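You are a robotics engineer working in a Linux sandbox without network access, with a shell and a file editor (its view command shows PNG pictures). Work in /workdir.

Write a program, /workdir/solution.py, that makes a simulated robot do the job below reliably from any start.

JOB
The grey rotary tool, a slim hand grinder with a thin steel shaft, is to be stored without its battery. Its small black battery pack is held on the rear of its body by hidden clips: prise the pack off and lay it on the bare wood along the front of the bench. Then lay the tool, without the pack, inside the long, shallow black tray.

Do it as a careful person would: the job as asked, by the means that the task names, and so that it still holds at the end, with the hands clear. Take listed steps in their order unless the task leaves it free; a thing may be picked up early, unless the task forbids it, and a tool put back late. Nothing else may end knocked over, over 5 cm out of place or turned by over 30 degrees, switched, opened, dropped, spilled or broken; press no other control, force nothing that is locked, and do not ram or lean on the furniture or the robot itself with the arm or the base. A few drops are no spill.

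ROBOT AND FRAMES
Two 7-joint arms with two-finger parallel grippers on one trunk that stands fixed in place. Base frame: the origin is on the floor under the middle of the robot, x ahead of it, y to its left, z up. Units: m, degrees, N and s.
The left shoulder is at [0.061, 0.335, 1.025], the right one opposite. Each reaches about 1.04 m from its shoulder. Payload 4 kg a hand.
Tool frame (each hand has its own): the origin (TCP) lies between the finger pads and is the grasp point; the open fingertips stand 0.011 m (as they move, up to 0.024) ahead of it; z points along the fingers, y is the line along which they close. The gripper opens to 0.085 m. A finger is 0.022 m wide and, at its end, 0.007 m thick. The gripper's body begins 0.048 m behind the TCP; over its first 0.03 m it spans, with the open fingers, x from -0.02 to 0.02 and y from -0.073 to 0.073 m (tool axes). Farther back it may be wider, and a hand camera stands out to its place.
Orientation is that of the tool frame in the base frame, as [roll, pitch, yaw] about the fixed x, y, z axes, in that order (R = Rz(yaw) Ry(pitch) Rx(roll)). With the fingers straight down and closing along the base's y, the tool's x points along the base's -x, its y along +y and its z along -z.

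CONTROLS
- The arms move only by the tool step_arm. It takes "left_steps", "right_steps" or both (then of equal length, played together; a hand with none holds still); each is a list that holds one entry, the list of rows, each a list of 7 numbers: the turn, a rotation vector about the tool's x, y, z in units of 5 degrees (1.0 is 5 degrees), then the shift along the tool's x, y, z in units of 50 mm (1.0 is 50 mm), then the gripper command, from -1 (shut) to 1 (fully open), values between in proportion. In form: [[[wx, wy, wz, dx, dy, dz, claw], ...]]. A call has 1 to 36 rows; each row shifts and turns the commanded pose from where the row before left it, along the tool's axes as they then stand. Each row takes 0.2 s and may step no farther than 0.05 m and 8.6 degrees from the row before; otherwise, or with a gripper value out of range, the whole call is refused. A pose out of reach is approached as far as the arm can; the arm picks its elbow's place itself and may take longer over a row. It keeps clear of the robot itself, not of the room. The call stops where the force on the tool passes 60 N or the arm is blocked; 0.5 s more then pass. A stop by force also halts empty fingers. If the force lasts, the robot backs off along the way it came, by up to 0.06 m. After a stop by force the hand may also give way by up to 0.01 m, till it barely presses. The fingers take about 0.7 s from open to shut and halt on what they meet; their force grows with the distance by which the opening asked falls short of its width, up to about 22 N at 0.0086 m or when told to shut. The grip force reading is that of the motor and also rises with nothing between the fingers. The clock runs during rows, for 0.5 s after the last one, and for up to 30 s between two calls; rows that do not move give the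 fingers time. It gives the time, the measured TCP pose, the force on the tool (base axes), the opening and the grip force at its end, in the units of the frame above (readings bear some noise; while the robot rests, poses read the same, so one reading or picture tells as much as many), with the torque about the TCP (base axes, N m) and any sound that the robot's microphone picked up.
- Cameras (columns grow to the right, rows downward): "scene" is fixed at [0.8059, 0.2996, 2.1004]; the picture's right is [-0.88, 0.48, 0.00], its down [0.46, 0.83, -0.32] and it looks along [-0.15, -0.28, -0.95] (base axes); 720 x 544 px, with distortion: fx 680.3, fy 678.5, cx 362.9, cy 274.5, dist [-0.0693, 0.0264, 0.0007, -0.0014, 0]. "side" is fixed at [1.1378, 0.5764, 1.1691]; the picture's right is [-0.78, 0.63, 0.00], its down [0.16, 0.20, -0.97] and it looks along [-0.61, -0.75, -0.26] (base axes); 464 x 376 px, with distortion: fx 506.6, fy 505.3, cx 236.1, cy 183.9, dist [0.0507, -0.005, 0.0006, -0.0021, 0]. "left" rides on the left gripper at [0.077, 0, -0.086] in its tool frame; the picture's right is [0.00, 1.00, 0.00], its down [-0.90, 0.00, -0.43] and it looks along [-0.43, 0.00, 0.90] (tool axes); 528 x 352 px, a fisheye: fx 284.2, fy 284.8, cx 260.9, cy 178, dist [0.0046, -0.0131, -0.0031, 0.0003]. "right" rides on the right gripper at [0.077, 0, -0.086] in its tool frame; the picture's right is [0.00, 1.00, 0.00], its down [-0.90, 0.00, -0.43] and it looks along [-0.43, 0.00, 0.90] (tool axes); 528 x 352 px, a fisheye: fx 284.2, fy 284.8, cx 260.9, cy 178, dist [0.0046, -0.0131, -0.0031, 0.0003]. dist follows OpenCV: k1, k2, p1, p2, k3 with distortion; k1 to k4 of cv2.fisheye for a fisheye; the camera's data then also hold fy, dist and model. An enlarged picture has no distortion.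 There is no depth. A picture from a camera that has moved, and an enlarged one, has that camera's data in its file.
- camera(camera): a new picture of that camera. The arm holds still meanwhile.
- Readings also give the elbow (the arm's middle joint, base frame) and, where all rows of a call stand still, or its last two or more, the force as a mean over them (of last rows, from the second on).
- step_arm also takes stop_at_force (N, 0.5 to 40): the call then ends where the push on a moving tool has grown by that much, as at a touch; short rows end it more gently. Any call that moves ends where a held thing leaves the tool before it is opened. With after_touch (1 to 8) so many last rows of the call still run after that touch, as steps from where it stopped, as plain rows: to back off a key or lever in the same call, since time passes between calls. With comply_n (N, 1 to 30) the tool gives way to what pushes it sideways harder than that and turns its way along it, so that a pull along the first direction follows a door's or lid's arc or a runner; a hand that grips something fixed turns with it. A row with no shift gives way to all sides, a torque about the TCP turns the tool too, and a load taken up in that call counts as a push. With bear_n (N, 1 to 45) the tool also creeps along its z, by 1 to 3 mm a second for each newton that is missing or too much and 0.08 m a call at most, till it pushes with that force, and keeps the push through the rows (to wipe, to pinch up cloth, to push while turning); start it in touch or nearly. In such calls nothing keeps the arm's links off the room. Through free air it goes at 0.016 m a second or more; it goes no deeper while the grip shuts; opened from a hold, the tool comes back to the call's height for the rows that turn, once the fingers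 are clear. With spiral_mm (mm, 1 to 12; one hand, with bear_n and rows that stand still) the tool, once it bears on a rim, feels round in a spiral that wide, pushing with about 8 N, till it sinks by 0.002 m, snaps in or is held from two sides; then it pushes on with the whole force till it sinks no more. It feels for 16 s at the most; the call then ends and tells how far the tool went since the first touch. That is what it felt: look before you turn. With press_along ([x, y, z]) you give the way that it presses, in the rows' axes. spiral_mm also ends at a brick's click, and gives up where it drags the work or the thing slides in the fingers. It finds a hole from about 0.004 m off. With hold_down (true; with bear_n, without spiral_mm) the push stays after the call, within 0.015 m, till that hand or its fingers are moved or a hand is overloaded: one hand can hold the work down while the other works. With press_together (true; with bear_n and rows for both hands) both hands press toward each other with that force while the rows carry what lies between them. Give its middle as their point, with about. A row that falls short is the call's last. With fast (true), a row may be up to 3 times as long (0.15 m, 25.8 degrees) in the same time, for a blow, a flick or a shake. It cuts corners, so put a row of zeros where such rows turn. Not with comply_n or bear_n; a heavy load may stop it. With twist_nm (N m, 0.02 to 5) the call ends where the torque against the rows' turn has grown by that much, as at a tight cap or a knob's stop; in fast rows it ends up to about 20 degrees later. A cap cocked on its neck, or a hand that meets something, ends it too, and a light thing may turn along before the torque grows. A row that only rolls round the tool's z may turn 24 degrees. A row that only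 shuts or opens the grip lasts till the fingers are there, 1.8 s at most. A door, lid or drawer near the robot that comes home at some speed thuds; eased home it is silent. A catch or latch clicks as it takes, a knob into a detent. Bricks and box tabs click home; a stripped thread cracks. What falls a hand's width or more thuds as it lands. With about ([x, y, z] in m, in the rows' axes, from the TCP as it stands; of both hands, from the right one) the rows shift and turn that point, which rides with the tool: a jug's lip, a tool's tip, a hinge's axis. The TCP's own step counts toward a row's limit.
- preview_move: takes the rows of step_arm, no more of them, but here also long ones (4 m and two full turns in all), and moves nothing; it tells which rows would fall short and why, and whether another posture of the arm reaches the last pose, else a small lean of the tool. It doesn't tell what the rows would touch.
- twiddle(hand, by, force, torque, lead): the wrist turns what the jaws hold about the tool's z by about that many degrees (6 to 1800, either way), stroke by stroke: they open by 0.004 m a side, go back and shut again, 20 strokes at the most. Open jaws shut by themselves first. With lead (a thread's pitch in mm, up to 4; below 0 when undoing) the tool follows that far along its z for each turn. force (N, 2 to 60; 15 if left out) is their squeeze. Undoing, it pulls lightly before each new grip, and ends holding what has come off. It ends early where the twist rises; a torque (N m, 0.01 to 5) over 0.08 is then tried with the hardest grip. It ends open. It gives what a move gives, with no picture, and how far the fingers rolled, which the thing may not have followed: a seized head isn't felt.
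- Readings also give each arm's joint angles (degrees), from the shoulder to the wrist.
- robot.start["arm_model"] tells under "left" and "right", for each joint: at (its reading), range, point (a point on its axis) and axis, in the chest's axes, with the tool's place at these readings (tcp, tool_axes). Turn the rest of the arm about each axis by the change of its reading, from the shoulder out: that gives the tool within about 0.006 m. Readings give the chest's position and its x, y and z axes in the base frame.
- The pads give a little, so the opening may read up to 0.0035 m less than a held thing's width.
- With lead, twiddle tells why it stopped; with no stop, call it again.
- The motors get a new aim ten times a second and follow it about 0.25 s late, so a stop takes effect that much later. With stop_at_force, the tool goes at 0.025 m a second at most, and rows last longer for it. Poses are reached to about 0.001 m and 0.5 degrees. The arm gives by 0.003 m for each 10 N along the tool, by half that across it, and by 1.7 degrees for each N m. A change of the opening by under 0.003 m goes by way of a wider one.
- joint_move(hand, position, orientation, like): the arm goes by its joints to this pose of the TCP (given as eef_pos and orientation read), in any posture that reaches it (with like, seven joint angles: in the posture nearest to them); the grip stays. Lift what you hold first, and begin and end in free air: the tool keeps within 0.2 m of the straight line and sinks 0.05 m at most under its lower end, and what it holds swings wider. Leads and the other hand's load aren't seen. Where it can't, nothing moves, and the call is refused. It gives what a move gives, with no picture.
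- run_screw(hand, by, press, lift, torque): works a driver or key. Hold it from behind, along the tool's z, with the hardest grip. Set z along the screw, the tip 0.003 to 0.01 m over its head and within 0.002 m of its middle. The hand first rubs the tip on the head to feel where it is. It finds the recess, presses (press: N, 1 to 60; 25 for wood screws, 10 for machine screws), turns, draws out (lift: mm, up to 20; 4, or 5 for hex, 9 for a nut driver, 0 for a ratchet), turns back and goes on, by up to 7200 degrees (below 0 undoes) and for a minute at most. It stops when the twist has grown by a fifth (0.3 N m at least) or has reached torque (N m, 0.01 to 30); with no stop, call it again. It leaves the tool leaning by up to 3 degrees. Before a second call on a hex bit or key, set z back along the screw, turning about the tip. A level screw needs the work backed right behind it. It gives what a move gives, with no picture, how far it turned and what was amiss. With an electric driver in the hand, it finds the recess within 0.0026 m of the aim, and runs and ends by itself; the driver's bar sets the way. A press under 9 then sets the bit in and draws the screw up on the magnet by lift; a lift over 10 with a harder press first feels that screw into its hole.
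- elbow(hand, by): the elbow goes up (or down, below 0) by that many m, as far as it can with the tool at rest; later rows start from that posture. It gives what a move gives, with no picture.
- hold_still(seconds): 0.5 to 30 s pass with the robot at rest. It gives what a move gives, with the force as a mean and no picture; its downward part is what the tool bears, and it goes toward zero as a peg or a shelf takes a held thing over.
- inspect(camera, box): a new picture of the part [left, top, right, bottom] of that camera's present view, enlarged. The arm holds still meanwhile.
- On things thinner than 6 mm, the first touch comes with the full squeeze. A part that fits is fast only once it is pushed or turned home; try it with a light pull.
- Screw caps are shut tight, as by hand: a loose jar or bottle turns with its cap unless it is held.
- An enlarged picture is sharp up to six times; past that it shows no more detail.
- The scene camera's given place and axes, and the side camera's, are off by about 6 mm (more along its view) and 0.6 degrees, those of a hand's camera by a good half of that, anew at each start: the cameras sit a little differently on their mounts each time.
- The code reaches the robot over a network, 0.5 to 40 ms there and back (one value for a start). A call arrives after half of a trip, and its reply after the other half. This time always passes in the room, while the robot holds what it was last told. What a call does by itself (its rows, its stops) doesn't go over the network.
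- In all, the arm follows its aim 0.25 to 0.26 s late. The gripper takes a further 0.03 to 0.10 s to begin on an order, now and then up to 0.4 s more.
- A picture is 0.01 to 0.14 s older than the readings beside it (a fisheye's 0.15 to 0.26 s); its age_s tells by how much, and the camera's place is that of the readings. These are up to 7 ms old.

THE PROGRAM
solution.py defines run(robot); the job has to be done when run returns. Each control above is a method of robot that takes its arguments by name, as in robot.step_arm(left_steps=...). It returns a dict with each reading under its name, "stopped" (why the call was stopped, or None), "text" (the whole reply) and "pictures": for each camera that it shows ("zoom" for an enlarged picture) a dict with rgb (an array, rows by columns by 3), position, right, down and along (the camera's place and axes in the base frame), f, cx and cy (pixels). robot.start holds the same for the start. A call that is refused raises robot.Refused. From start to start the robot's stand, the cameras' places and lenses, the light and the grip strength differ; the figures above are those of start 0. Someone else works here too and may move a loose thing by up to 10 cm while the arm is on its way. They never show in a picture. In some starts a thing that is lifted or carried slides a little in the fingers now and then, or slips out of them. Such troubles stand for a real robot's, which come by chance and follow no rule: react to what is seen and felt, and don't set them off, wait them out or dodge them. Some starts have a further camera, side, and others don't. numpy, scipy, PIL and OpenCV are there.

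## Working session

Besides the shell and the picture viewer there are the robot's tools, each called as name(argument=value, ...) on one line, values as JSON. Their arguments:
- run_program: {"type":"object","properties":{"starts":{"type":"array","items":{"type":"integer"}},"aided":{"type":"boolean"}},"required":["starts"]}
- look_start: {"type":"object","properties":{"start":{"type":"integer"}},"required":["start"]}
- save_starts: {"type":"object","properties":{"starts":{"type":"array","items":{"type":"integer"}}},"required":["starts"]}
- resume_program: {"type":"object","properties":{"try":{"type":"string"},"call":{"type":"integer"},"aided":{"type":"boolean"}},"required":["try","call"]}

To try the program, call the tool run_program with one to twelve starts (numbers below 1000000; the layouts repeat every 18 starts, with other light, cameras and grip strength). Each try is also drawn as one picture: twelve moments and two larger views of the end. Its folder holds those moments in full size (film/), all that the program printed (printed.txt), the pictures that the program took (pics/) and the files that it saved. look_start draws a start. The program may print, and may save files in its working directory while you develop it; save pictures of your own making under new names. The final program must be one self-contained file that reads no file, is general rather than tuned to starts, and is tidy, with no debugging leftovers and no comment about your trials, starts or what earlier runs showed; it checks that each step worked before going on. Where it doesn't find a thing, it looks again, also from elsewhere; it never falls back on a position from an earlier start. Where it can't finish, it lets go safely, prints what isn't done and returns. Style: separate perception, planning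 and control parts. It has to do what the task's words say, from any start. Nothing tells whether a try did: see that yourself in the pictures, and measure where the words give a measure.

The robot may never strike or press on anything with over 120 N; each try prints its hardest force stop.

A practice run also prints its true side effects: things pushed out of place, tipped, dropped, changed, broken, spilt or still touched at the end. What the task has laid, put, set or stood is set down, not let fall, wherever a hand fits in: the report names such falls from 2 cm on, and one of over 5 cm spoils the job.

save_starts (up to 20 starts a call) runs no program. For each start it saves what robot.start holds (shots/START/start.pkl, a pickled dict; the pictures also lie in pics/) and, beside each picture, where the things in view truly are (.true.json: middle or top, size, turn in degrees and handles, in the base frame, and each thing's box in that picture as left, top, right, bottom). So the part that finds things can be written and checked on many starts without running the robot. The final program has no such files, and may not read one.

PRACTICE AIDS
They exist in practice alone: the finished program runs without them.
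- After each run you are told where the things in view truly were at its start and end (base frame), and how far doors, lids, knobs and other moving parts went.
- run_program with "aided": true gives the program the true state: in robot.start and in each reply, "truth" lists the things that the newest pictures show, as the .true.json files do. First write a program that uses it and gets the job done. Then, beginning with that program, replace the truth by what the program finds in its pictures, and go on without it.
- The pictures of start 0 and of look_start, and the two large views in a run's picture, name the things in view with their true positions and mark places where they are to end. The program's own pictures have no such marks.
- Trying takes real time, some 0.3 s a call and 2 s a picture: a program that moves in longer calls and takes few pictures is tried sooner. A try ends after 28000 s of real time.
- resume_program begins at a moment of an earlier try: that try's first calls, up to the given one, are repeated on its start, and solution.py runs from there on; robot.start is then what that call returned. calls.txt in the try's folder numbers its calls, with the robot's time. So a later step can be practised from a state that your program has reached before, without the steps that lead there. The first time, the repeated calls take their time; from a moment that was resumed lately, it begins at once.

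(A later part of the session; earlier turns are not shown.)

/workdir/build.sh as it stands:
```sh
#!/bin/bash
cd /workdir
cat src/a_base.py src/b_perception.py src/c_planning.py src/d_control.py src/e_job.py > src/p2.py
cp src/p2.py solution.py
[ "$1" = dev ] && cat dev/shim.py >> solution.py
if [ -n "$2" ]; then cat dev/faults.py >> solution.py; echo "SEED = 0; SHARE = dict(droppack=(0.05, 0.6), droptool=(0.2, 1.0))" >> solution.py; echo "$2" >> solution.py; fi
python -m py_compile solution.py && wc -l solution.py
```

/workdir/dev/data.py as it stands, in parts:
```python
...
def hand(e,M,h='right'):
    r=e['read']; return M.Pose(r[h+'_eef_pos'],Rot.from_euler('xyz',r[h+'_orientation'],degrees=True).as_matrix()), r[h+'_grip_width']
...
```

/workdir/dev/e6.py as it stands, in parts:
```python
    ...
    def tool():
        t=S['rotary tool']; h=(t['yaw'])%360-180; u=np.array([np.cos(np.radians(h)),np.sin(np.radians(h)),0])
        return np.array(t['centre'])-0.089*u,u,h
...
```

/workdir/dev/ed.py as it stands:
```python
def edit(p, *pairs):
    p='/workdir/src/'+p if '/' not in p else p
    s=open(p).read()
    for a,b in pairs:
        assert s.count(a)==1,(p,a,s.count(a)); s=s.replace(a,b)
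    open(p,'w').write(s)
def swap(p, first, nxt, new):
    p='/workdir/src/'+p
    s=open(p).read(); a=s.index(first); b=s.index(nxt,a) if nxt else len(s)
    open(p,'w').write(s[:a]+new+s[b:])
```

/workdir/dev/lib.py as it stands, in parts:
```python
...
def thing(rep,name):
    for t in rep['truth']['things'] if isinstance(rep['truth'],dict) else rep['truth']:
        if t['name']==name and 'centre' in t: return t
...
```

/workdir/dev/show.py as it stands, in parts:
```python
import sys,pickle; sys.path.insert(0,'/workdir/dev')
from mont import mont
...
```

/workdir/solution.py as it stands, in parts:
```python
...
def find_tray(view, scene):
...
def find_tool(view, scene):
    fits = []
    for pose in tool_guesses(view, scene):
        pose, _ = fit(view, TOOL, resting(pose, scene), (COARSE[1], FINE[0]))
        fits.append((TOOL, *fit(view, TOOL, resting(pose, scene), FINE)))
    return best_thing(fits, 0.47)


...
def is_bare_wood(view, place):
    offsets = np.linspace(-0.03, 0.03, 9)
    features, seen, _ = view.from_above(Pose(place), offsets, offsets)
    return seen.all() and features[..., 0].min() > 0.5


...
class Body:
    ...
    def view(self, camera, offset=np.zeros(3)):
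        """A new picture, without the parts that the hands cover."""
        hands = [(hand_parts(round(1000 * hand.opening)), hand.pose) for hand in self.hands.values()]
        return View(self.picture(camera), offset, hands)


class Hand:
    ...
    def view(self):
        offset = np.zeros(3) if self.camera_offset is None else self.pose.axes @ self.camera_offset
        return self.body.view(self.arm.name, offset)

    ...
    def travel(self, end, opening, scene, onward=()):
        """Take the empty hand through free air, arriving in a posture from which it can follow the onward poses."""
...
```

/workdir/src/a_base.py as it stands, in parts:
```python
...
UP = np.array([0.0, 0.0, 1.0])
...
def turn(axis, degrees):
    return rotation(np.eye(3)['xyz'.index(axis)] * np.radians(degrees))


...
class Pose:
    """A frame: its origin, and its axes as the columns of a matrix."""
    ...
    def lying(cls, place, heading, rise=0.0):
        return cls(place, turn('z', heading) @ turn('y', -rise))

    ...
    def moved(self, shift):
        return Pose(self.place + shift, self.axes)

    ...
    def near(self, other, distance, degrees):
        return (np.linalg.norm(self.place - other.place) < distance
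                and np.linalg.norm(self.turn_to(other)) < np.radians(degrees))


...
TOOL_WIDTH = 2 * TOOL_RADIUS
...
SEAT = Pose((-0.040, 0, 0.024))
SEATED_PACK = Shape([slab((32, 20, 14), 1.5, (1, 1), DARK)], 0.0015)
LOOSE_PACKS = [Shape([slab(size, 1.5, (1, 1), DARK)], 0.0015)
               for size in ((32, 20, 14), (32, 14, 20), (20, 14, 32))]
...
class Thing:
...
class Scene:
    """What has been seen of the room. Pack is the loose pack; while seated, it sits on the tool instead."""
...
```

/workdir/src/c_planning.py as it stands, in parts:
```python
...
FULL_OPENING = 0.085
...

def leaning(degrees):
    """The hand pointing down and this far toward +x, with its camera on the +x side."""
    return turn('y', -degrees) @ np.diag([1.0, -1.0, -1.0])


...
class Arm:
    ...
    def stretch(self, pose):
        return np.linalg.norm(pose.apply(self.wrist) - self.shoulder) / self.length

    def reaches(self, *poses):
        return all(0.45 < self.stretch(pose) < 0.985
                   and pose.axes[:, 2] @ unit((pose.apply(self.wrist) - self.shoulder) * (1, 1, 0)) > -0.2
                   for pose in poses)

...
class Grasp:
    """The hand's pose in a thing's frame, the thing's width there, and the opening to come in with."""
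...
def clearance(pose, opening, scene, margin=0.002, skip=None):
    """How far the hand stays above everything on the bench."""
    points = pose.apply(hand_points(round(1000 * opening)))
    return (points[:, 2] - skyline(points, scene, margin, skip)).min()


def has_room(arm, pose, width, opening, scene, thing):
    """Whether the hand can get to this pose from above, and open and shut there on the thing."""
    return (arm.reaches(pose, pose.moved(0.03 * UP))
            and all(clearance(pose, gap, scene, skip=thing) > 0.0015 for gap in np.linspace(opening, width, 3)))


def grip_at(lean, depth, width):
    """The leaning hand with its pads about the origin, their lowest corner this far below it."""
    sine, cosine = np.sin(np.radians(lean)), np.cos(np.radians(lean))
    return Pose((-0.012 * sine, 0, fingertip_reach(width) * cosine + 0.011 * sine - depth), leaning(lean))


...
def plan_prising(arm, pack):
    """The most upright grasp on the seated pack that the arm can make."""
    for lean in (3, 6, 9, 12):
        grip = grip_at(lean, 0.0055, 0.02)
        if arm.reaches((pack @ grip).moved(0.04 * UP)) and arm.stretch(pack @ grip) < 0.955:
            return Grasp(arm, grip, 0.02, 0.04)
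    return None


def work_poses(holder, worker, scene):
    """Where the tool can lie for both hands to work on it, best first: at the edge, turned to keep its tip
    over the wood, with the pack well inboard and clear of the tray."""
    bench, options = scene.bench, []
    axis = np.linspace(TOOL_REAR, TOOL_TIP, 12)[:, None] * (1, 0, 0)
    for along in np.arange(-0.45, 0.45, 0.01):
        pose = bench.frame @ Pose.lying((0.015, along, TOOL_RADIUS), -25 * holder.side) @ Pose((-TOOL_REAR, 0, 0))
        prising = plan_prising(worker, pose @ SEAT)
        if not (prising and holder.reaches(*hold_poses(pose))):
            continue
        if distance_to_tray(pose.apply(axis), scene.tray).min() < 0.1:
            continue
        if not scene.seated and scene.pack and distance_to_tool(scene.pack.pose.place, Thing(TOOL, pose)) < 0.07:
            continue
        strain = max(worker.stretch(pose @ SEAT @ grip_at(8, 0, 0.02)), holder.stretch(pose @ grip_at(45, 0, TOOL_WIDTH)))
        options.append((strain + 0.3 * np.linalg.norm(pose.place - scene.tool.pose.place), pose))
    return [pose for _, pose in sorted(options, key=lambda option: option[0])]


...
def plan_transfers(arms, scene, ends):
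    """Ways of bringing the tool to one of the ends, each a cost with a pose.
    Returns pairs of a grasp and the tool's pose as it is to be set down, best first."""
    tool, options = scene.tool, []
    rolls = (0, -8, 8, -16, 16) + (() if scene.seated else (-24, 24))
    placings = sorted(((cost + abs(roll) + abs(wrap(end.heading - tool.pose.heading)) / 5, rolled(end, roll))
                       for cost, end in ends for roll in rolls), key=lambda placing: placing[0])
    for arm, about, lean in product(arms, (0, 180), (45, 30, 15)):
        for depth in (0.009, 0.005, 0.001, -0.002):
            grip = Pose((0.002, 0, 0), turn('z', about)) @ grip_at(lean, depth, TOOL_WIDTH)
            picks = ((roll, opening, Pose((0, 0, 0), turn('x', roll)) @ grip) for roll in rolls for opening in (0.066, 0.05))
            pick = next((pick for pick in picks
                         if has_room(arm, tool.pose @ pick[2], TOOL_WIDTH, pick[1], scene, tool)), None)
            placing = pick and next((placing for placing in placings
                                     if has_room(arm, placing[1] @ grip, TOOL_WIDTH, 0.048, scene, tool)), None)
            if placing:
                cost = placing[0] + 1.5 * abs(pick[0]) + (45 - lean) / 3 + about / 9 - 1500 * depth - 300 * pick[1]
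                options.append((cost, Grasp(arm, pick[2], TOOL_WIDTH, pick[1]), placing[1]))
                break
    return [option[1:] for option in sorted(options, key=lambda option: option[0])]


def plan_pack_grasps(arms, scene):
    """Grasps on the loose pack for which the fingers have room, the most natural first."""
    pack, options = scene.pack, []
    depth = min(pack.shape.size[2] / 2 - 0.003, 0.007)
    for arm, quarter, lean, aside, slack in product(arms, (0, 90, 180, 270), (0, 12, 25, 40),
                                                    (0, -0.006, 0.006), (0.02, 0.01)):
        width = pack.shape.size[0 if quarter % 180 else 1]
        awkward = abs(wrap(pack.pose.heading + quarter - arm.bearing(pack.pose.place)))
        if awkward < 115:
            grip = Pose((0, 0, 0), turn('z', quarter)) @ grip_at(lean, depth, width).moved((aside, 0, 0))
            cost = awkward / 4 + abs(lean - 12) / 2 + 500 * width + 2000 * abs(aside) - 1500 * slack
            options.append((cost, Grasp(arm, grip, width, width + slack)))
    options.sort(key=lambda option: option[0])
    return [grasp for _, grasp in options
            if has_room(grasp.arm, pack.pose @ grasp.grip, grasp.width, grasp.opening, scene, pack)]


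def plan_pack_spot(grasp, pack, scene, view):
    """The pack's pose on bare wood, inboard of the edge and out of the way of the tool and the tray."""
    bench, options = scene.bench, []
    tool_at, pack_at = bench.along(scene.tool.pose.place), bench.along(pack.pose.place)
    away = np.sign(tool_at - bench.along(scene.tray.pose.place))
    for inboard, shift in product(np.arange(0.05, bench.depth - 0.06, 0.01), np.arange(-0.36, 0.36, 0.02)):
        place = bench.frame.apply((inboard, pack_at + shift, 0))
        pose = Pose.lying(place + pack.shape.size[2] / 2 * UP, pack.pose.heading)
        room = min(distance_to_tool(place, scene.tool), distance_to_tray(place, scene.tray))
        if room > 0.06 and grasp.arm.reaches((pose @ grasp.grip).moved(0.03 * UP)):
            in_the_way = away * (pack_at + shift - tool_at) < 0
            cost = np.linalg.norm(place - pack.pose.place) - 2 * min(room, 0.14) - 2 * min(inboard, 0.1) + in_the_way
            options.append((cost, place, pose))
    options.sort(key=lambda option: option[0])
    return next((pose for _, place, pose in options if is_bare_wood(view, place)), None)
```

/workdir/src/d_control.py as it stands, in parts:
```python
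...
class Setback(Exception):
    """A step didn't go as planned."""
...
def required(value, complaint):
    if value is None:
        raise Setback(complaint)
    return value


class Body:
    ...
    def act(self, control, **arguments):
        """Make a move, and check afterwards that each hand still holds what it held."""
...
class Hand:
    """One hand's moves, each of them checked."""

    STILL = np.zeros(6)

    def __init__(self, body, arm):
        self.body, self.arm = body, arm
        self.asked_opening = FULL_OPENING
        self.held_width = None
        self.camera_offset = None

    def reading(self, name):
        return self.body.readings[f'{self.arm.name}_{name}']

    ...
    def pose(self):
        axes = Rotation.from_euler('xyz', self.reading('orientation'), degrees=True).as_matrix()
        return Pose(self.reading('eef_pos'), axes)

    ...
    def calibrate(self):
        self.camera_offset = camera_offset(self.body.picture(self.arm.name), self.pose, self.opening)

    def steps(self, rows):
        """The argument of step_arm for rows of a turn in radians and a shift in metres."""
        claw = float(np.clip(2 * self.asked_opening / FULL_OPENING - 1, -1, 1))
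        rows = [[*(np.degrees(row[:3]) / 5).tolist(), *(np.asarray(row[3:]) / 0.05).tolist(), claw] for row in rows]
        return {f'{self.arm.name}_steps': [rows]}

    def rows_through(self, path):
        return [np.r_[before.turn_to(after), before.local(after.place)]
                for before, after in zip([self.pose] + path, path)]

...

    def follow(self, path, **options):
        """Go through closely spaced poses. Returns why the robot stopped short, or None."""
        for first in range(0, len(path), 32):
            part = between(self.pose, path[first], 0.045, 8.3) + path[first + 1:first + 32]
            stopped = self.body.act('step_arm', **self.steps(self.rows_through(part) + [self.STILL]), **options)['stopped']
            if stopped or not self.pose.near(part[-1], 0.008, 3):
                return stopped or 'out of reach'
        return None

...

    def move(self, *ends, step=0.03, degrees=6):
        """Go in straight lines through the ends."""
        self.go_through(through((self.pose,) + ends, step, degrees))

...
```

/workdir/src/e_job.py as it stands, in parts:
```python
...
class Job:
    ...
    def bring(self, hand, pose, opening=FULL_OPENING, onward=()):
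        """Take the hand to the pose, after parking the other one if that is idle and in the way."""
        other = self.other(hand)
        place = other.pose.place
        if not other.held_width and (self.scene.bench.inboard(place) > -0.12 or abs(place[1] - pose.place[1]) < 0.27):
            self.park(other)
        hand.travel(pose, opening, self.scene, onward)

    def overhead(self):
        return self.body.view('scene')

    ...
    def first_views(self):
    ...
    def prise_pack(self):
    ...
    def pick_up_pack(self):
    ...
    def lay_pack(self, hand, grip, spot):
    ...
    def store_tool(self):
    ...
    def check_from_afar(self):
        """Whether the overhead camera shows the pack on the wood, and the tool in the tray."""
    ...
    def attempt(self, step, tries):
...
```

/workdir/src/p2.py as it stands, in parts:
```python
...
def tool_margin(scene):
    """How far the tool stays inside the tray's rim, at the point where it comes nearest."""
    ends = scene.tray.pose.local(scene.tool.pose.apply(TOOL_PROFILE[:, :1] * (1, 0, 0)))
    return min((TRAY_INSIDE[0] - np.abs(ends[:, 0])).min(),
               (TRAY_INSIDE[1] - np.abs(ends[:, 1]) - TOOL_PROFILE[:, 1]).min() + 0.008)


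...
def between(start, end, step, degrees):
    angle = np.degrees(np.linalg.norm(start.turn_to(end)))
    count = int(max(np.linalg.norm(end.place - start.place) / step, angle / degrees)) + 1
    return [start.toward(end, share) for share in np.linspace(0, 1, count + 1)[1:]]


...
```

```bash
cd /workdir && cat src/e_job.py; cat dev/ed.py; cat dev/shim.py; cat dev/faults.py
```

```text
# ----------------------------------------------------------------------------------------------- job

class Job:
    def __init__(self, robot):
        self.body = Body(robot)
        self.hands = list(self.body.hands.values())
        self.arms = [hand.arm for hand in self.hands]
        self.scene = None
        self.holder = self.worker = None
        self.pack_last_at = None

    # Looking

    def other(self, hand):
        return self.hands[self.hands[0] is hand]

    def park(self, hand):
        if not hand.pose.near(parking(hand.arm), 0.02, 5):
            hand.travel(parking(hand.arm), FULL_OPENING, self.scene)

    def bring(self, hand, pose, opening=FULL_OPENING, onward=()):
        """Take the hand to the pose, after parking the other one if that is idle and in the way."""
        other = self.other(hand)
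        place = other.pose.place
        if not other.held_width and (self.scene.bench.inboard(place) > -0.12 or abs(place[1] - pose.place[1]) < 0.27):
            self.park(other)
        hand.travel(pose, opening, self.scene, onward)

    def overhead(self):
        return self.body.view('scene')

    def look_at(self, hand, place, heading):
        """A close view of the place, with this hand's camera if the arm reaches, else with the other's."""
        for hand in (hand, self.other(hand)):
            pose = None if hand.held_width else viewpoint(hand.arm, place, heading)
            if pose:
                with suppress(OutOfReach):
                    self.bring(hand, pose)
                    self.calibrate(hand, place)
                    return hand.view()
        return None

    def calibrate(self, hand, place):
        """Find the offset of the hand's camera, once, at a pose where its fingertips show against the wood."""
        if hand.camera_offset is not None:
            return
        bench, pose = self.scene.bench, hand.pose
        hand.calibrate()
        for shift in (0.0, 0.1, -0.1, 0.2, -0.2):
            spot = bench.frame.apply((0.6 * bench.depth, bench.along(place) + shift, 0))
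            elsewhere = viewpoint(hand.arm, spot, bench.frame.heading)
            if hand.camera_offset is None and elsewhere:
                self.bring(hand, elsewhere)
                hand.calibrate()
        if hand.camera_offset is None:
            hand.camera_offset = np.zeros(3)
        self.bring(hand, pose)

    def places_to_search(self, find, last):
        """Where the thing was last, then where the overhead camera shows it, then all along the bench."""
        if last is not None:
            yield last
        for hand in self.hands:
            self.park(hand)
        thing = find(self.overhead(), self.scene)
        if thing:
            yield thing.middle
        bench = self.scene.bench
        for along in sorted(np.arange(-0.5, 0.51, 0.25), key=lambda y: 0 if last is None else abs(y - bench.along(last))):
            yield bench.frame.apply((bench.depth / 2, along, 0))

    def seek(self, hand, find, last, name, heading=None):
        """The thing as a hand's camera shows it from right above, and that view."""
        for place in self.places_to_search(find, last):
            for _ in range(3):
                view = self.look_at(hand, place, self.scene.bench.frame.heading if heading is None else heading)
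                thing = view and find(view, self.scene)
                if not thing:
                    break
                centred = np.linalg.norm((thing.middle - place)[:2]) < 0.04
                if centred and (heading is None or abs(wrap(thing.pose.heading - heading)) < 15):
                    return thing, view
                place, heading = thing.middle, None if heading is None else thing.pose.heading
        raise Setback(f'the {name} is nowhere to be seen')

    def seek_tool(self, hand, find=find_tool):
        last = self.scene.tool
        self.scene.tool, view = self.seek(hand, find, last and last.middle, 'tool', last.pose.heading if last else 0.0)
        return view

    def seek_tray(self, hand):
        self.scene.tray, view = self.seek(hand, find_tray, self.scene.tray.middle, 'tray')
        return view

    def seek_pack(self, hand):
        self.scene.pack, view = self.seek(hand, find_loose_pack, self.pack_last_at, 'pack')
        self.pack_last_at = self.scene.pack.middle
        return view

    def track_tool(self, hand, distance, degrees):
        """Look at the tool once more from where the hand is; it must still be where it was thought to be."""
        view, expected = hand.view(), self.scene.tool.pose
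        self.scene.tool = required(find_tool(view, self.scene), 'the tool is no longer in view')
        if not self.scene.tool.pose.near(Pose.lying(expected.place, expected.heading, self.scene.tool.pose.rise), distance, degrees):
            raise Setback('the tool has moved')
        return view

    def first_views(self):
        yield self.overhead()
        for hand in self.hands:
            self.park(hand)
        yield self.overhead()
        for hand, inward in product(self.hands, (0.25, 0.0)):
            hand.travel(Pose(hand.arm.shoulder + (0.45, -inward * hand.arm.side, 0.18), leaning(45)), FULL_OPENING, None)
            yield hand.view()
            self.park(hand)

    # The steps

    def survey(self):
        """Find the tray, the bench and the tool from afar, then measure the bench from close by."""
        self.scene = None
        for view in self.first_views():
            tray = find_tray_at_any_height(view)
            bench = tray and find_bench(view, tray.pose.place[2] - TRAY.size[2] / 2)
            if bench:
                break
        scene = self.scene = Scene(required(bench, 'the bench with the tray is nowhere to be seen'), tray)
        scene.tool = find_tool(view, scene)
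        side = np.sign(scene.tool.pose.place[1] - tray.pose.place[1] if scene.tool else -tray.pose.place[1])
        view = self.seek_tool(max(self.hands, key=lambda hand: side * hand.arm.side), find_tool_at_any_height)
        scene.bench = refine_bench(view, bench, scene.tool.pose.place[2] - TOOL_RADIUS)
        scene.tray = Thing(TRAY, tray.pose.moved((scene.bench.top - bench.top) * UP))
        side = np.sign(scene.tool.pose.place[1] - tray.pose.place[1])
        self.holder, self.worker = sorted(self.hands, key=lambda hand: side * hand.arm.side)

    def deal_with_pack(self):
        """Get the pack onto the bare wood, from the tool or from wherever it has fallen."""
        scene = self.scene
        view = self.seek_tool(self.worker)
        scene.seated = find_seated_pack(view, scene) is not None
        if scene.seated:
            self.prise_pack()
        else:
            self.pick_up_pack()

    def reach_behind_tool(self, end):
        """Bring the holding hand behind the tool, if it can then hold the tool and slide it to the end pose."""
        if can_hold(self.holder.arm, self.scene):
            wait, hold = hold_poses(self.scene.tool.pose)
            with suppress(OutOfReach):
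                self.holder.travel(wait, HOLD_OPENING, self.scene, [hold, end @ HOLD])
                return True
        return False

    def hold_tool(self):
        """Take the tool by its rear and slide it to where both hands can work. Returns a view of it there."""
        scene, holder = self.scene, self.holder
        ends = work_poses(holder.arm, self.worker.arm, scene)
        if not ends:
            raise Setback('there is no room on the bench to work on the tool')
        if not self.reach_behind_tool(ends[0]):
            self.transfer_tool(plan_transfers(self.arms, scene, list(enumerate(ends[:12:3]))))
            self.seek_tool(self.worker)
            if not self.reach_behind_tool(ends[0]):
                raise Setback("the tool's rear is out of reach")
        self.track_tool(self.worker, 0.006, 4)
        if holder.feel_toward(hold_poses(scene.tool.pose)[1], 6) > 0.006:
            raise Setback('the holding hand met something')
        self.track_tool(self.worker, 0.008, 6)
        holder.shut_on(TOOL_WIDTH)
        grip = scene.tool.pose.inverse() @ holder.pose
        holder.move(ends[0] @ Pose((grip.place[0], 0, grip.place[2]), HOLD.axes), step=0.012, degrees=3)
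        scene.tool = Thing(TOOL, ends[0])
        return self.seek_tool(self.worker)

    def prise_pack(self):
        scene, worker = self.scene, self.worker
        view = self.hold_tool()
        seat = scene.tool.pose @ SEAT
        grasp = required(plan_prising(worker.arm, seat), 'the pack is out of reach')
        spot = required(plan_pack_spot(grasp, Thing(SEATED_PACK, seat), scene, view), 'there is no free wood for the pack')
        worker.travel((seat @ grasp.grip).moved(0.04 * UP), grasp.opening, scene)
        seen = find_seated_pack(worker.view(), scene)
        pack = Thing(SEATED_PACK, Pose(seen.pose.place, seat.axes) if seen else seat)
        self.take(worker, pack, grasp)
        self.pack_last_at = pack.middle
        grip = pack.pose.inverse() @ worker.pose
        worker.prise()
        scene.seated, scene.pack = False, pack
        self.lay_pack(worker, grip, spot)
        self.holder.release()

    def hover(self, thing, plans):
        """Bring a hand over the thing, for the first of the plans that its arm can go through with.
        A plan is a grasp and the thing's pose at the end. Returns the hand and that plan."""
        for grasp, end in islice(((grasp, end) for grasp, end in plans if end), 6):
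            hand = self.body.hands[grasp.arm.name]
            if hand.camera_offset is None:
                self.look_at(hand, thing.middle, self.scene.bench.frame.heading)
            onward = [pose @ grasp.grip for pose in [thing.pose, *carry_path(self.scene, thing, end)[::3], end]]
            with suppress(OutOfReach):
                self.bring(hand, onward[0].moved(HOVER * UP), grasp.opening, onward)
                return hand, grasp, end
        raise OutOfReach('neither hand can carry the thing to its place')

    def pick_up_pack(self):
        scene = self.scene
        view = self.seek_pack(self.worker)
        grasps, expected = plan_pack_grasps(self.arms, scene), scene.pack
        if not grasps:
            self.seek_tool(self.worker)
            self.hold_tool()
            raise Setback('the pack lay too close to the tool to be picked up')
        hand, grasp, spot = self.hover(expected, ((one, plan_pack_spot(one, expected, scene, view)) for one in grasps))
        seen = required(find_loose_pack(hand.view(), scene), 'the pack is no longer in view')
        self.pack_last_at = seen.middle
        if np.linalg.norm((seen.middle - expected.middle)[:2]) > 0.008:
            raise Setback('the pack has moved')
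        if seen.shape is expected.shape:
            scene.pack = Thing(seen.shape, Pose(seen.pose.place, expected.pose.axes))
        self.take(hand, scene.pack, grasp)
        self.lay_pack(hand, scene.pack.pose.inverse() @ hand.pose, spot)

    def take(self, hand, thing, grasp):
        """From above the thing, come down round it and shut the fingers."""
        pose = thing.pose @ grasp.grip
        hand.move(pose.moved((hand.pose.place[2] - pose.place[2]) * UP))
        short = hand.feel_toward(pose, 5)
        if short > 0.007:
            raise Setback('the fingers met something on the way down')
        if short:
            hand.move(hand.pose.moved(0.0015 * UP))
        elif not hand.pose.near(pose, 0.002, 1):
            hand.move(pose)
        hand.shut_on(grasp.width)

    def lay_pack(self, hand, grip, spot):
        scene = self.scene
        try:
            hand.move(*[pose @ grip for pose in carry_path(scene, scene.pack, spot)], step=0.025)
            hand.set_down(spot @ grip, 3)
        finally:
            self.pack_last_at, scene.pack = (hand.pose @ grip.inverse()).place, None
        hand.release()
        scene.pack = find_loose_pack(hand.view(), scene)
        if scene.pack is None:
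            self.seek_pack(hand)
        if not pack_on_wood(scene):
            raise Setback('the pack does not lie on the bare wood')

    def transfer_tool(self, plans, into_tray=False):
        """Pick the tool up and set it down at a plan's end pose; in the tray, that pose goes with the tray."""
        scene = self.scene
        hand, grasp, end = self.hover(scene.tool, plans)
        self.track_tool(hand, 0.008, 4)
        self.take(hand, scene.tool, grasp)
        self.track_tool(hand, 0.014, 10)
        grip = in_fingers(hand.pose, scene.tool.pose)
        try:
            for _ in range(4):
                carried = Thing(TOOL, hand.pose @ grip.inverse())
                scene.tool = carried
                hand.move(*[pose @ grip for pose in carry_path(scene, carried, end)], step=0.025)
                grip, moved_end = self.check_over_target(hand, grip, end, into_tray)
                settled, end = moved_end.near(end, 0.008, 3), moved_end
                if settled:
                    break
            hand.move((end @ grip).moved(((hand.pose @ grip.inverse()).place[2] - end.place[2]) * UP))
            hand.set_down(end @ grip, 4)
        finally:
            scene.tool = Thing(TOOL, resting(hand.pose @ grip.inverse(), scene))
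        hand.release()
        return hand

    def check_over_target(self, hand, grip, end, into_tray):
        """The grip and the end pose, corrected if the tool has slid in the fingers or the tray has moved."""
        scene, view = self.scene, hand.view()
        expected = hand.pose @ grip.inverse()
        held = find_held_tool(view, expected)
        if held and not held.pose.near(expected, 0.0025, 2):
            grip = in_fingers(hand.pose, held.pose)
        if into_tray:
            tray = find_tray(view, scene) or required(find_tray(self.overhead(), scene), 'the tray is no longer in view')
            known = scene.tray.pose
            pose = Pose.lying(tray.pose.place, known.heading + wrap(tray.pose.heading - known.heading, 180))
            if not pose.near(known, 0.008, 2.5):
                scene.tray, end = Thing(TRAY, pose), pose @ known.inverse() @ end
        return grip, end

    def store_tool(self):
        scene = self.scene
        self.seek_tool(self.holder)
        self.seek_tray(self.holder)
        ends = [(cost, scene.tray.pose @ pose) for cost, pose in tray_poses(scene)]
        plans = plan_transfers(self.arms, scene, ends)
        if not plans and tool_margin(scene) > 0:
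            return
        if not plans:
            self.seek_tool(self.worker)
            self.hold_tool()
            raise Setback('the tool had to be moved before it could be carried to the tray')
        hand = self.transfer_tool(plans, into_tray=True)
        view = self.seek_tray(hand)
        scene.tool = required(find_tool(view, scene), 'the tool does not show in the tray')
        if tool_margin(scene) < 0.004:
            raise Setback('the tool does not lie well inside the tray')

    def check_from_afar(self):
        """Whether the overhead camera shows the pack on the wood, and the tool in the tray."""
        view, seen = self.overhead(), Scene(self.scene.bench, self.scene.tray, self.scene.tool, seated=False)
        seen.tray = find_tray(view, seen)
        if seen.tray is None:
            return False, False
        seen.tool = find_tool(view, seen)
        seen.pack = find_loose_pack(view, seen)
        return seen.pack is not None and pack_on_wood(seen), seen.tool is not None and tool_margin(seen) > 0

    def check_pack(self):
        self.seek_pack(self.worker)
        if not pack_on_wood(self.scene):
            raise Setback('the pack no longer lies on the bare wood')

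    def check_tool(self):
        self.scene.tool = find_tool(self.seek_tray(self.holder), self.scene) or self.scene.tool
        self.seek_tool(self.holder)
        if tool_margin(self.scene) < 0:
            raise Setback('the tool no longer lies in the tray')

    # Carrying on after setbacks

    def let_go(self):
        """Set down whatever is held and back both hands away from the bench."""
        for hand in sorted(self.hands, key=lambda hand: hand is self.holder):
            try:
                if hand.held_width:
                    hand.feel_toward(hand.pose.moved(-0.06 * UP), 3)
            except Setback as setback:
                print(f'While letting go: {setback}.')
            if hand.held_width or (self.scene and hand.pose.place[2] < self.scene.bench.top + 0.085):
                hand.release()

    def park_hands(self):
        for hand in self.hands:
            self.park(hand)

    def attempt(self, step, tries):
        for _ in range(tries):
            try:
                step()
                return True
            except Setback as setback:
                print(f'Setback: {setback}.')
            try:
                self.let_go()
            except Setback as setback:
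                print(f'While letting go: {setback}.')
        return False

    def do(self):
        """Do the job. Returns what is left undone."""
        pack_laid = tool_laid = False
        if self.attempt(self.survey, 3):
            for _ in range(3):
                pack_laid = pack_laid or self.attempt(self.deal_with_pack, 7)
                if self.scene.seated:
                    break
                tool_laid = tool_laid or self.attempt(self.store_tool, 7)
                if not (pack_laid and tool_laid):
                    break
                self.attempt(self.park_hands, 2)
                pack_seen, tool_seen = self.check_from_afar()
                pack_laid = pack_seen or self.attempt(self.check_pack, 1)
                tool_laid = tool_seen or self.attempt(self.check_tool, 1)
                if pack_laid and tool_laid:
                    break
        self.attempt(self.park_hands, 2)
        return [name for name, done in (('laying the pack on the bare wood', pack_laid),
                                        ('laying the tool in the tray', tool_laid)) if not done]


def run(robot):
    undone = Job(robot).do()
    print(f'Not done: {"; ".join(undone)}.' if undone else 'Done: the pack lies on the wood and the tool in the tray.')
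def edit(p, *pairs):
    p='/workdir/src/'+p if '/' not in p else p
    s=open(p).read()
    for a,b in pairs:
        assert s.count(a)==1,(p,a,s.count(a)); s=s.replace(a,b)
    open(p,'w').write(s)
def swap(p, first, nxt, new):
    p='/workdir/src/'+p
    s=open(p).read(); a=s.index(first); b=s.index(nxt,a) if nxt else len(s)
    open(p,'w').write(s[:a]+new+s[b:])


# ---- development shim: records calls and pictures, prints estimates beside the truth
import pickle as _pk, sys as _sys, time as _time, traceback as _tb
_run = run
class _Spy:
    def __init__(s, robot):
        s.r = robot; s.start = robot.start; s.Refused = robot.Refused; s.log = []; s.last = robot.start; s.truth = {}; s.note(robot.start)
    def note(s, x):
        for t in x.get('truth') or []:
            if 'centre' in t and t['name'] in ('rotary tool', 'black tool tray', 'rotary tool battery pack'): s.truth[t['name'][-4:]] = t
    def __getattr__(s, name):
        def call(**k):
            who = [f.name for f in _tb.extract_stack()[:-1] if f.name not in ('ask', 'act', 'follow', 'go_through', 'picture', 'attempt', 'do', 'run', 'w')][-3:]
            x = getattr(s.r, name)(**k); s.note(x)
            if name == 'camera':
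                s.log.append(dict(tag='/'.join(who), cam=k['camera'], pic=x['pictures'][k['camera']], truth=x.get('truth'), read={a: b for a, b in s.last.items() if a not in ('pictures', 'truth', 'text')}))
                print('  pic', len(s.log) - 1, k['camera'], '/'.join(who), ' '.join('%s %s %d/%d' % (n, t['centre'], t['yaw'], t['tilt']) for n, t in s.truth.items()), file=_LOG)
            elif name == 'preview_move':
                if 'short' in x['text']: print('  preview', x['text'][:170], file=_LOG)
            else:
                s.last = x; h = k.get('hand') or ('left' if 'left_steps' in k else 'right')
                ex = [l for l in x['text'].split('\n') if not l.startswith(('time', 'left_', 'right_', 'chest', 'left joints', 'right joints'))]
                print('%6.1f' % x['time'], '/'.join(who), h[0], x[h + '_eef_pos'], 'F', x.get(h + '_mean force', x[h + '_wrist_force']), 'w', x[h + '_grip_width'], 'j', [round(a) for a in x[h + '_joint angles']], ex or '', file=_LOG)
            return x
        return call
def _wrap(name, key):
    f = globals()[name]
    def w(view, *a):
        t0 = _time.process_time(); r = f(view, *a); txt = 'None'
        if r is not None:
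            txt = '%s h %.1f rise %.1f rate %.2f' % (np.round(r.pose.place, 4), r.pose.heading, r.pose.rise, edge_rating(view, r.shape, r.pose, 0.001 if key != 'tray' else 0.002)(r.pose))
            t = _SPY.truth.get(key)
            if t:
                c = r.pose.apply((0.004, 0, 0)) if key == 'tool' else r.pose.place
                txt += ' ERR %s %.1f' % (np.round((c - t['centre']) * 1000, 1), wrap(r.pose.heading - t['yaw'], 90 if key == 'pack' else 180))
            if key == 'pack': txt += ' size %s' % (r.shape.size * 1000).round()
        print('    ', name, txt, '%.1fs' % (_time.process_time() - t0), file=_LOG)
        return r
    globals()[name] = w
    return w
def run(robot):
    global _LOG, _SPY
    _LOG = open('log.txt', 'w', buffering=1); _SPY = _Spy(robot)
    for n in ('find_tool', 'find_tool_at_any_height', 'find_held_tool'): _wrap(n, 'tool')
    for n in ('find_tray', 'find_tray_at_any_height'): _wrap(n, 'tray')
    for n in ('find_seated_pack', 'find_loose_pack'): _wrap(n, 'pack')
    Job.seek_tool.__defaults__ = (find_tool,)
    for n in ('camera_offset', 'refine_bench', 'find_bench', 'tool_margin', 'plan_transfers', 'plan_pack_grasps'):
        def mk(f, n):
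            def w(*a):
                t0 = _time.process_time(); r = f(*a); q = r
                if isinstance(r, Bench): q = (r.frame.place.round(4), round(r.frame.heading, 1), round(r.depth, 3))
                if n == 'plan_transfers': q = len(r), [(g.arm.name, g.opening, g.grip.place.round(4).tolist(), g.grip.axes[:, 2].round(2).tolist(), e.place.round(3).tolist(), e.axes[:, 2].round(2).tolist(), round(e.heading)) for g, e in r[:2]]
                if n == 'plan_pack_grasps': q = len(r), [(g.arm.name, g.opening, g.grip.place.round(4).tolist(), g.grip.axes[:, 2].round(2).tolist()) for g in r[:2]]
                print('    ', n, q, '%.1fs' % (_time.process_time() - t0), file=_LOG); return r
            return w
        globals()[n] = mk(globals()[n], n)
    class Tee:
        def __init__(s, o): s.o = o
        def write(s, t): s.o.write(t); _LOG.write(t)
        def flush(s): s.o.flush()
    _sys.stdout = Tee(_sys.stdout)
    try:
        _run(_SPY)
    finally:
        _pk.dump(_SPY.log, open('log.pkl', 'wb')); print('time', _SPY.last['time']); _sys.stdout = _sys.stdout.o



# ---- development only: injected faults
import zlib as _zl
_run2 = run
def run(robot):
    rng = np.random.default_rng(_zl.crc32(repr(robot.start['left_joint angles']).encode() + robot.start['pictures']['scene']['rgb'][::40, ::40].tobytes()) + SEED)
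    left = dict(FAULTS)
    go = Hand.go_through
    def go_through(self, path):
        who = [f.name for f in _tb.extract_stack()]
        kind = 'droppack' if 'lay_pack' in who else 'droptool' if 'store_tool' in who else None
        if self.held_width and left.get(kind) and (len(path) > 5):
            left[kind] -= 1
            share = rng.uniform(*SHARE[kind]); n = max(1, int(share * len(path)))
            go(self, path[:n]); w = self.held_width; self.held_width = None
            print('FAULT', kind, round(share, 2))
            self.set_opening(w + 0.012); self.follow(between(self.pose, self.pose.moved(0.045 * UP), 0.02, 5)); self.set_opening(0.0)
            raise Setback('injected slip')
        return go(self, path)
    Hand.go_through = go_through
    def shove(job):
        sc = job.scene
        for _ in range(200):
            a, r = rng.uniform(0, 2 * np.pi), rng.uniform(0.04, 0.1)
            end = Pose.lying(sc.tool.pose.place + (r * np.cos(a), r * np.sin(a), 0), sc.tool.pose.heading + rng.uniform(-30, 30))
            axis = end.apply(np.linspace(TOOL_REAR, TOOL_TIP, 20)[:, None] * (1, 0, 0))
            if sc.bench.inboard(end.place) < 0.03 or distance_to_tray(axis, sc.tray).min() < 0.02 or sc.bench.inboard(axis).max() > sc.bench.depth + 0.07: continue
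            if sc.pack and distance_to_tool(sc.pack.pose.place, Thing(TOOL, end)) < 0.03: continue
            plans = plan_transfers(job.arms, sc, [(0, end)])
            if plans: break
        print('FAULT shove', end.place.round(3), round(end.heading))
        job.transfer_tool(plans); job.park_hands()
    for name, kind in (('deal_with_pack', 'shove1'), ('store_tool', 'shove2')):
        def mk(f, kind):
            def step(job):
                if left.get(kind):
                    left[kind] -= 1; keep = dict(left); left.clear(); job.seek_tool(job.worker); old = job.scene.tool
                    try: shove(job)
                    finally: left.update(keep)
                    job.scene.tool = old
                return f(job)
            return step
        setattr(Job, name, mk(getattr(Job, name), kind))
    _run2(robot)
```

```bash
cd /workdir && cp -r src src_bak_$(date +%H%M) && cat > /tmp/e1.py <<'EOF'
import sys; sys.path.insert(0,'/workdir/dev')
from ed import edit, swap

swap('d_control.py', '    def follow(self, path, **options):', '    def move(self, *ends', '''    def rest_of(self, path):
        """The path from the pose nearest to the hand's on."""
        gaps = [np.linalg.norm(row * (1, 1, 1, 10, 10, 10)) for pose in path for row in self.rows_through([pose])]
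        return path[int(np.argmin(gaps)):]

    def follow(self, path, **options):
        """Go through closely spaced poses. Returns why the hand stopped short, or None.
        After a warning of a slip it goes on, provided that the fingers still hold what they held."""
        warnings = 0
        while path:
            part = between(self.pose, path[0], 0.045, 8.3) + path[1:32]
            rows = self.rows_through(part) + [self.STILL]
            stopped = self.body.act('step_arm', **self.steps(rows), **options)['stopped']
            if stopped and 'left the tool' in stopped and warnings < 3:
                warnings += 1
                self.body.act('hold_still', seconds=1.0)
                path = self.rest_of(path)
            elif stopped or not self.pose.near(part[-1], 0.008, 3):
                return stopped or self.FELL_SHORT
            else:
                path = path[32:]
        return None

    def go_through(self, path):
        stopped = self.follow(path)
        if stopped:
            kind = OutOfReach if stopped == self.FELL_SHORT else Setback
            raise kind(f'the {self.arm.name} hand did not get there: {stopped}')

''')
edit('d_control.py', ('''    STILL = np.zeros(6)
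''','''    STILL = np.zeros(6)
    FELL_SHORT = 'the arm fell short'
'''))

edit('e_job.py',
('''        if held and not held.pose.near(expected, 0.0025, 2):''','''        if held and not held.pose.near(expected, 0.006, 4):'''),
('''            if not pose.near(known, 0.008, 2.5):''','''            if not pose.near(known, 0.012, 2.5):'''),
('''                settled, end = moved_end.near(end, 0.008, 3), moved_end''','''                settled, end = moved_end is end, moved_end'''),
('''        if tool_margin(scene) < 0.004:''','''        if tool_margin(scene) < 0.005:'''),
('''            if hand.camera_offset is None and elsewhere:
                self.bring(hand, elsewhere)
                hand.calibrate()
''','''            if hand.camera_offset is None and elsewhere:
                with suppress(OutOfReach):
                    self.bring(hand, elsewhere)
                    hand.calibrate()
'''),
('''            if bench:
                break
        scene = self.scene = Scene(required(bench, 'the bench with the tray is nowhere to be seen'), tray)
''','''            if bench:
                break
        else:
            raise Setback('the bench with the tray is nowhere to be seen')
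        scene = self.scene = Scene(bench, tray)
'''))
EOF
python /tmp/e1.py && sed -n '/def check_from_afar/,$p' src/e_job.py | head -5; awk 'length>120 {print FILENAME": "FNR": "length}' src/[a-e]_*.py
```

```text
    def check_from_afar(self):
        """Whether the overhead camera shows the pack on the wood, and the tool in the tray."""
        view, seen = self.overhead(), Scene(self.scene.bench, self.scene.tray, self.scene.tool, seated=False)
        seen.tray = find_tray(view, seen)
        if seen.tray is None:
src/c_planning.py: 209: 122
src/c_planning.py: 245: 125
src/e_job.py: 70: 122
src/e_job.py: 105: 133
src/e_job.py: 115: 121
src/e_job.py: 185: 123
src/e_job.py: 287: 121
```

```bash
cd /workdir && cat > /tmp/e2.py <<'EOF'
import sys; sys.path.insert(0,'/workdir/dev')
from ed import edit, swap

swap('e_job.py', '    def do(self):', None, '''    def carry_out(self):
        """Do the steps that are still open, in their order. Returns whether both have been done."""
        self.pack_laid = self.pack_laid or self.attempt(self.deal_with_pack, self.TRIES)
        if not self.scene.seated:
            self.tool_laid = self.tool_laid or self.attempt(self.store_tool, self.TRIES)
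        return self.pack_laid and self.tool_laid

    def confirm(self):
        """Whether the result holds with the hands clear, as seen from afar or, in doubt, from close by."""
        self.attempt(self.park_hands, 2)
        pack_seen, tool_seen = self.check_from_afar()
        self.pack_laid = pack_seen or self.attempt(self.check_pack, 1)
        self.tool_laid = tool_seen or self.attempt(self.check_tool, 1)
        return self.pack_laid and self.tool_laid

    def do(self):
        """Do the job. Returns what is left undone."""
        if self.attempt(self.survey, 3):
            for _ in range(3):
                if not self.carry_out() or self.confirm():
                    break
        self.attempt(self.park_hands, 2)
        steps = {'laying the pack on the bare wood': self.pack_laid, 'laying the tool in the tray': self.tool_laid}
        return [name for name, done in steps.items() if not done]


def run(robot):
    undone = Job(robot).do()
    print(f'Not done: {"; ".join(undone)}.' if undone else 'Done: the pack lies on the wood and the tool in the tray.')
''')
edit('e_job.py',
('''class Job:
    def __init__(self, robot):
''','''class Job:
    """The steps of the job. The holder holds the tool down, and the worker prises the pack off."""

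    TRIES = 10

    def __init__(self, robot):
'''),
('''        self.pack_last_at = None

''','''        self.pack_last_at = None
        self.pack_laid = self.tool_laid = False

'''),
('''        bench = self.scene.bench
        for along in sorted(np.arange(-0.5, 0.51, 0.25), key=lambda y: 0 if last is None else abs(y - bench.along(last))):
''','''        bench = self.scene.bench
        first = 0.0 if last is None else bench.along(last)
        for along in sorted(np.arange(-0.5, 0.51, 0.25), key=lambda along: abs(along - first)):
'''),
('''        view, expected = hand.view(), self.scene.tool.pose
        self.scene.tool = required(find_tool(view, self.scene), 'the tool is no longer in view')
        if not self.scene.tool.pose.near(Pose.lying(expected.place, expected.heading, self.scene.tool.pose.rise), distance, degrees):
            raise Setback('the tool has moved')
        return view
''','''        expected = self.scene.tool.pose
        self.scene.tool = required(find_tool(hand.view(), self.scene), 'the tool is no longer in view')
        seen = self.scene.tool.pose
        if not seen.near(Pose.lying(expected.place, expected.heading, seen.rise), distance, degrees):
            raise Setback('the tool has moved')
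'''),
('''            hand.travel(Pose(hand.arm.shoulder + (0.45, -inward * hand.arm.side, 0.18), leaning(45)), FULL_OPENING, None)
''','''            lookout = Pose(hand.arm.shoulder + (0.45, -inward * hand.arm.side, 0.18), leaning(45))
            hand.travel(lookout, FULL_OPENING, None)
'''),
('''        spot = required(plan_pack_spot(grasp, Thing(SEATED_PACK, seat), scene, view), 'there is no free wood for the pack')
''','''        spot = required(plan_pack_spot(grasp, Thing(SEATED_PACK, seat), scene, view), 'the pack has no free spot')
'''),
('''            tray = find_tray(view, scene) or required(find_tray(self.overhead(), scene), 'the tray is no longer in view')
''','''            tray = required(find_tray(view, scene) or find_tray(self.overhead(), scene), 'the tray is out of view')
'''),
('''    def prise_pack(self):
''','''    def prise_pack(self):
        """Hold the tool down, lever the pack off its clips, and lay the pack on the wood."""
'''),
('''    def pick_up_pack(self):
''','''    def pick_up_pack(self):
        """Take the pack from where it has fallen and lay it on a free spot."""
'''),
('''    def lay_pack(self, hand, grip, spot):
''','''    def lay_pack(self, hand, grip, spot):
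        """Carry the held pack to the spot, set it down, and see that it lies there."""
'''),
('''    def store_tool(self):
''','''    def store_tool(self):
        """Lay the tool in the tray, and see that all of it lies inside the rim."""
'''),
('''    def first_views(self):
''','''    def first_views(self):
        """Views of the whole bench: from overhead, then so with the hands parked, then from each hand."""
'''),
('''    def attempt(self, step, tries):
''','''    def attempt(self, step, tries):
        """Try the step till it works, letting go after each setback. Returns whether it has worked."""
'''),
)
edit('c_planning.py',
('''        strain = max(worker.stretch(pose @ SEAT @ grip_at(8, 0, 0.02)), holder.stretch(pose @ grip_at(45, 0, TOOL_WIDTH)))
''','''        strain = max(worker.stretch(pose @ SEAT @ grip_at(8, 0, PACK_WIDTH)),
                     holder.stretch(pose @ grip_at(45, 0, TOOL_WIDTH)))
'''),
('''            picks = ((roll, opening, Pose((0, 0, 0), turn('x', roll)) @ grip) for roll in rolls for opening in (0.066, 0.05))
            pick = next((pick for pick in picks
                         if has_room(arm, tool.pose @ pick[2], TOOL_WIDTH, pick[1], scene, tool)), None)
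            placing = pick and next((placing for placing in placings
                                     if has_room(arm, placing[1] @ grip, TOOL_WIDTH, 0.048, scene, tool)), None)
            if placing:
                cost = placing[0] + 1.5 * abs(pick[0]) + (45 - lean) / 3 + about / 9 - 1500 * depth - 300 * pick[1]
                options.append((cost, Grasp(arm, pick[2], TOOL_WIDTH, pick[1]), placing[1]))
                break
    return [option[1:] for option in sorted(options, key=lambda option: option[0])]
''','''            picks = ((1.5 * abs(roll) - 300 * opening,
                      Grasp(arm, Pose((0, 0, 0), turn('x', roll)) @ grip, TOOL_WIDTH, opening))
                     for roll in rolls for opening in (0.066, 0.05))
            pick = next(((cost, grasp) for cost, grasp in picks if has_room(grasp, tool.pose, scene, tool)), None)
            laying = Grasp(arm, grip, TOOL_WIDTH, 0.048)
            placing = pick and next(((cost, end) for cost, end in placings if has_room(laying, end, scene, tool)), None)
            if placing:
                (pick_cost, grasp), (placing_cost, end) = pick, placing
                options.append((pick_cost + placing_cost + (45 - lean) / 3 + about / 9 - 1500 * depth, (grasp, end)))
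                break
    return cheapest_first(options)
'''),
('''def has_room(arm, pose, width, opening, scene, thing):
    """Whether the hand can get to this pose from above, and open and shut there on the thing."""
    return (arm.reaches(pose, pose.moved(0.03 * UP))
            and all(clearance(pose, gap, scene, skip=thing) > 0.0015 for gap in np.linspace(opening, width, 3)))
''','''def has_room(grasp, at, scene, thing):
    """Whether the hand can come down round the thing, were it at this pose, and open and shut there."""
    pose, gaps = at @ grasp.grip, np.linspace(grasp.opening, grasp.width, 3)
    return (grasp.arm.reaches(pose, pose.moved(0.03 * UP))
            and all(clearance(pose, gap, scene, skip=thing) > 0.0015 for gap in gaps))
'''),
('''    options.sort(key=lambda option: option[0])
    return [grasp for _, grasp in options
            if has_room(grasp.arm, pack.pose @ grasp.grip, grasp.width, grasp.opening, scene, pack)]
''','''    return [grasp for grasp in cheapest_first(options) if has_room(grasp, pack.pose, scene, pack)]
'''),
('''            options.append((cost, place, pose))
    options.sort(key=lambda option: option[0])
    return next((pose for _, place, pose in options if is_bare_wood(view, place)), None)
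''','''            options.append((cost, (place, pose)))
    return next((pose for place, pose in cheapest_first(options) if is_bare_wood(view, place)), None)
'''),
('''    return [pose for _, pose in sorted(options, key=lambda option: option[0])]
''','''    return cheapest_first(options)
'''),
('''def leaning(degrees):
''','''def cheapest_first(options):
    """The choices out of pairs of a cost and a choice, in the order of their costs."""
    return [choice for _, choice in sorted(options, key=lambda option: option[0])]


def leaning(degrees):
'''),
('''        grip = grip_at(lean, 0.0055, 0.02)
''','''        grip = grip_at(lean, 0.0055, PACK_WIDTH)
'''),
('''            return Grasp(arm, grip, 0.02, 0.04)
''','''            return Grasp(arm, grip, PACK_WIDTH, 2 * PACK_WIDTH)
'''),
)
edit('a_base.py', ('''LOOSE_PACKS = [''','''PACK_WIDTH = 0.02
LOOSE_PACKS = ['''))
EOF
python /tmp/e2.py; awk 'length>120 {print FILENAME": "FNR": "length}' src/[a-e]_*.py; ./build.sh; python -m pyflakes solution.py 2>&1 | head; grep -n "track_tool" src/e_job.py
```

```text
1489 solution.py
python3.13: No module named pyflakes
107:    def track_tool(self, hand, distance, degrees):
178:        self.track_tool(self.worker, 0.006, 4)
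181:        self.track_tool(self.worker, 0.008, 6)
270:        self.track_tool(hand, 0.008, 4)
272:        self.track_tool(hand, 0.014, 10)
```

```bash
cd /workdir && cat > dev/lint.py <<'EOF'
import ast, re, builtins, collections
src=open('/workdir/src/p2.py').read(); t=ast.parse(src)
words=collections.Counter(re.findall(r'[A-Za-z_]\w*', src))
defs=set()
for n in ast.walk(t):
    if isinstance(n,(ast.FunctionDef,ast.ClassDef)): defs.add(n.name)
    if isinstance(n,ast.Name) and isinstance(n.ctx,ast.Store): defs.add(n.id)
    if isinstance(n,ast.arg): defs.add(n.arg)
    if isinstance(n,ast.alias): defs.add(n.asname or n.name)
print('once:',[d for d in defs if words[d]<2])
print('undefined:',{n.id for n in ast.walk(t) if isinstance(n,ast.Name) and n.id not in defs and not hasattr(builtins,n.id)})
for f in ast.walk(t):
    if isinstance(f,ast.FunctionDef):
        st={n.id for n in ast.walk(f) if isinstance(n,ast.Name) and isinstance(n.ctx,ast.Store)}|{a.arg for a in f.args.args}
        ld={n.id for n in ast.walk(f) if isinstance(n,ast.Name) and isinstance(n.ctx,ast.Load)}
        u=st-ld-{'_','self'}
        if u: print(f.name,'unused',u)
EOF
python dev/lint.py; ./build.sh dev
```

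```text
once: ['__matmul__', 'run']
undefined: {'refusal', 'setback'}
tray_poses unused {'scene'}
1557 solution.py
```

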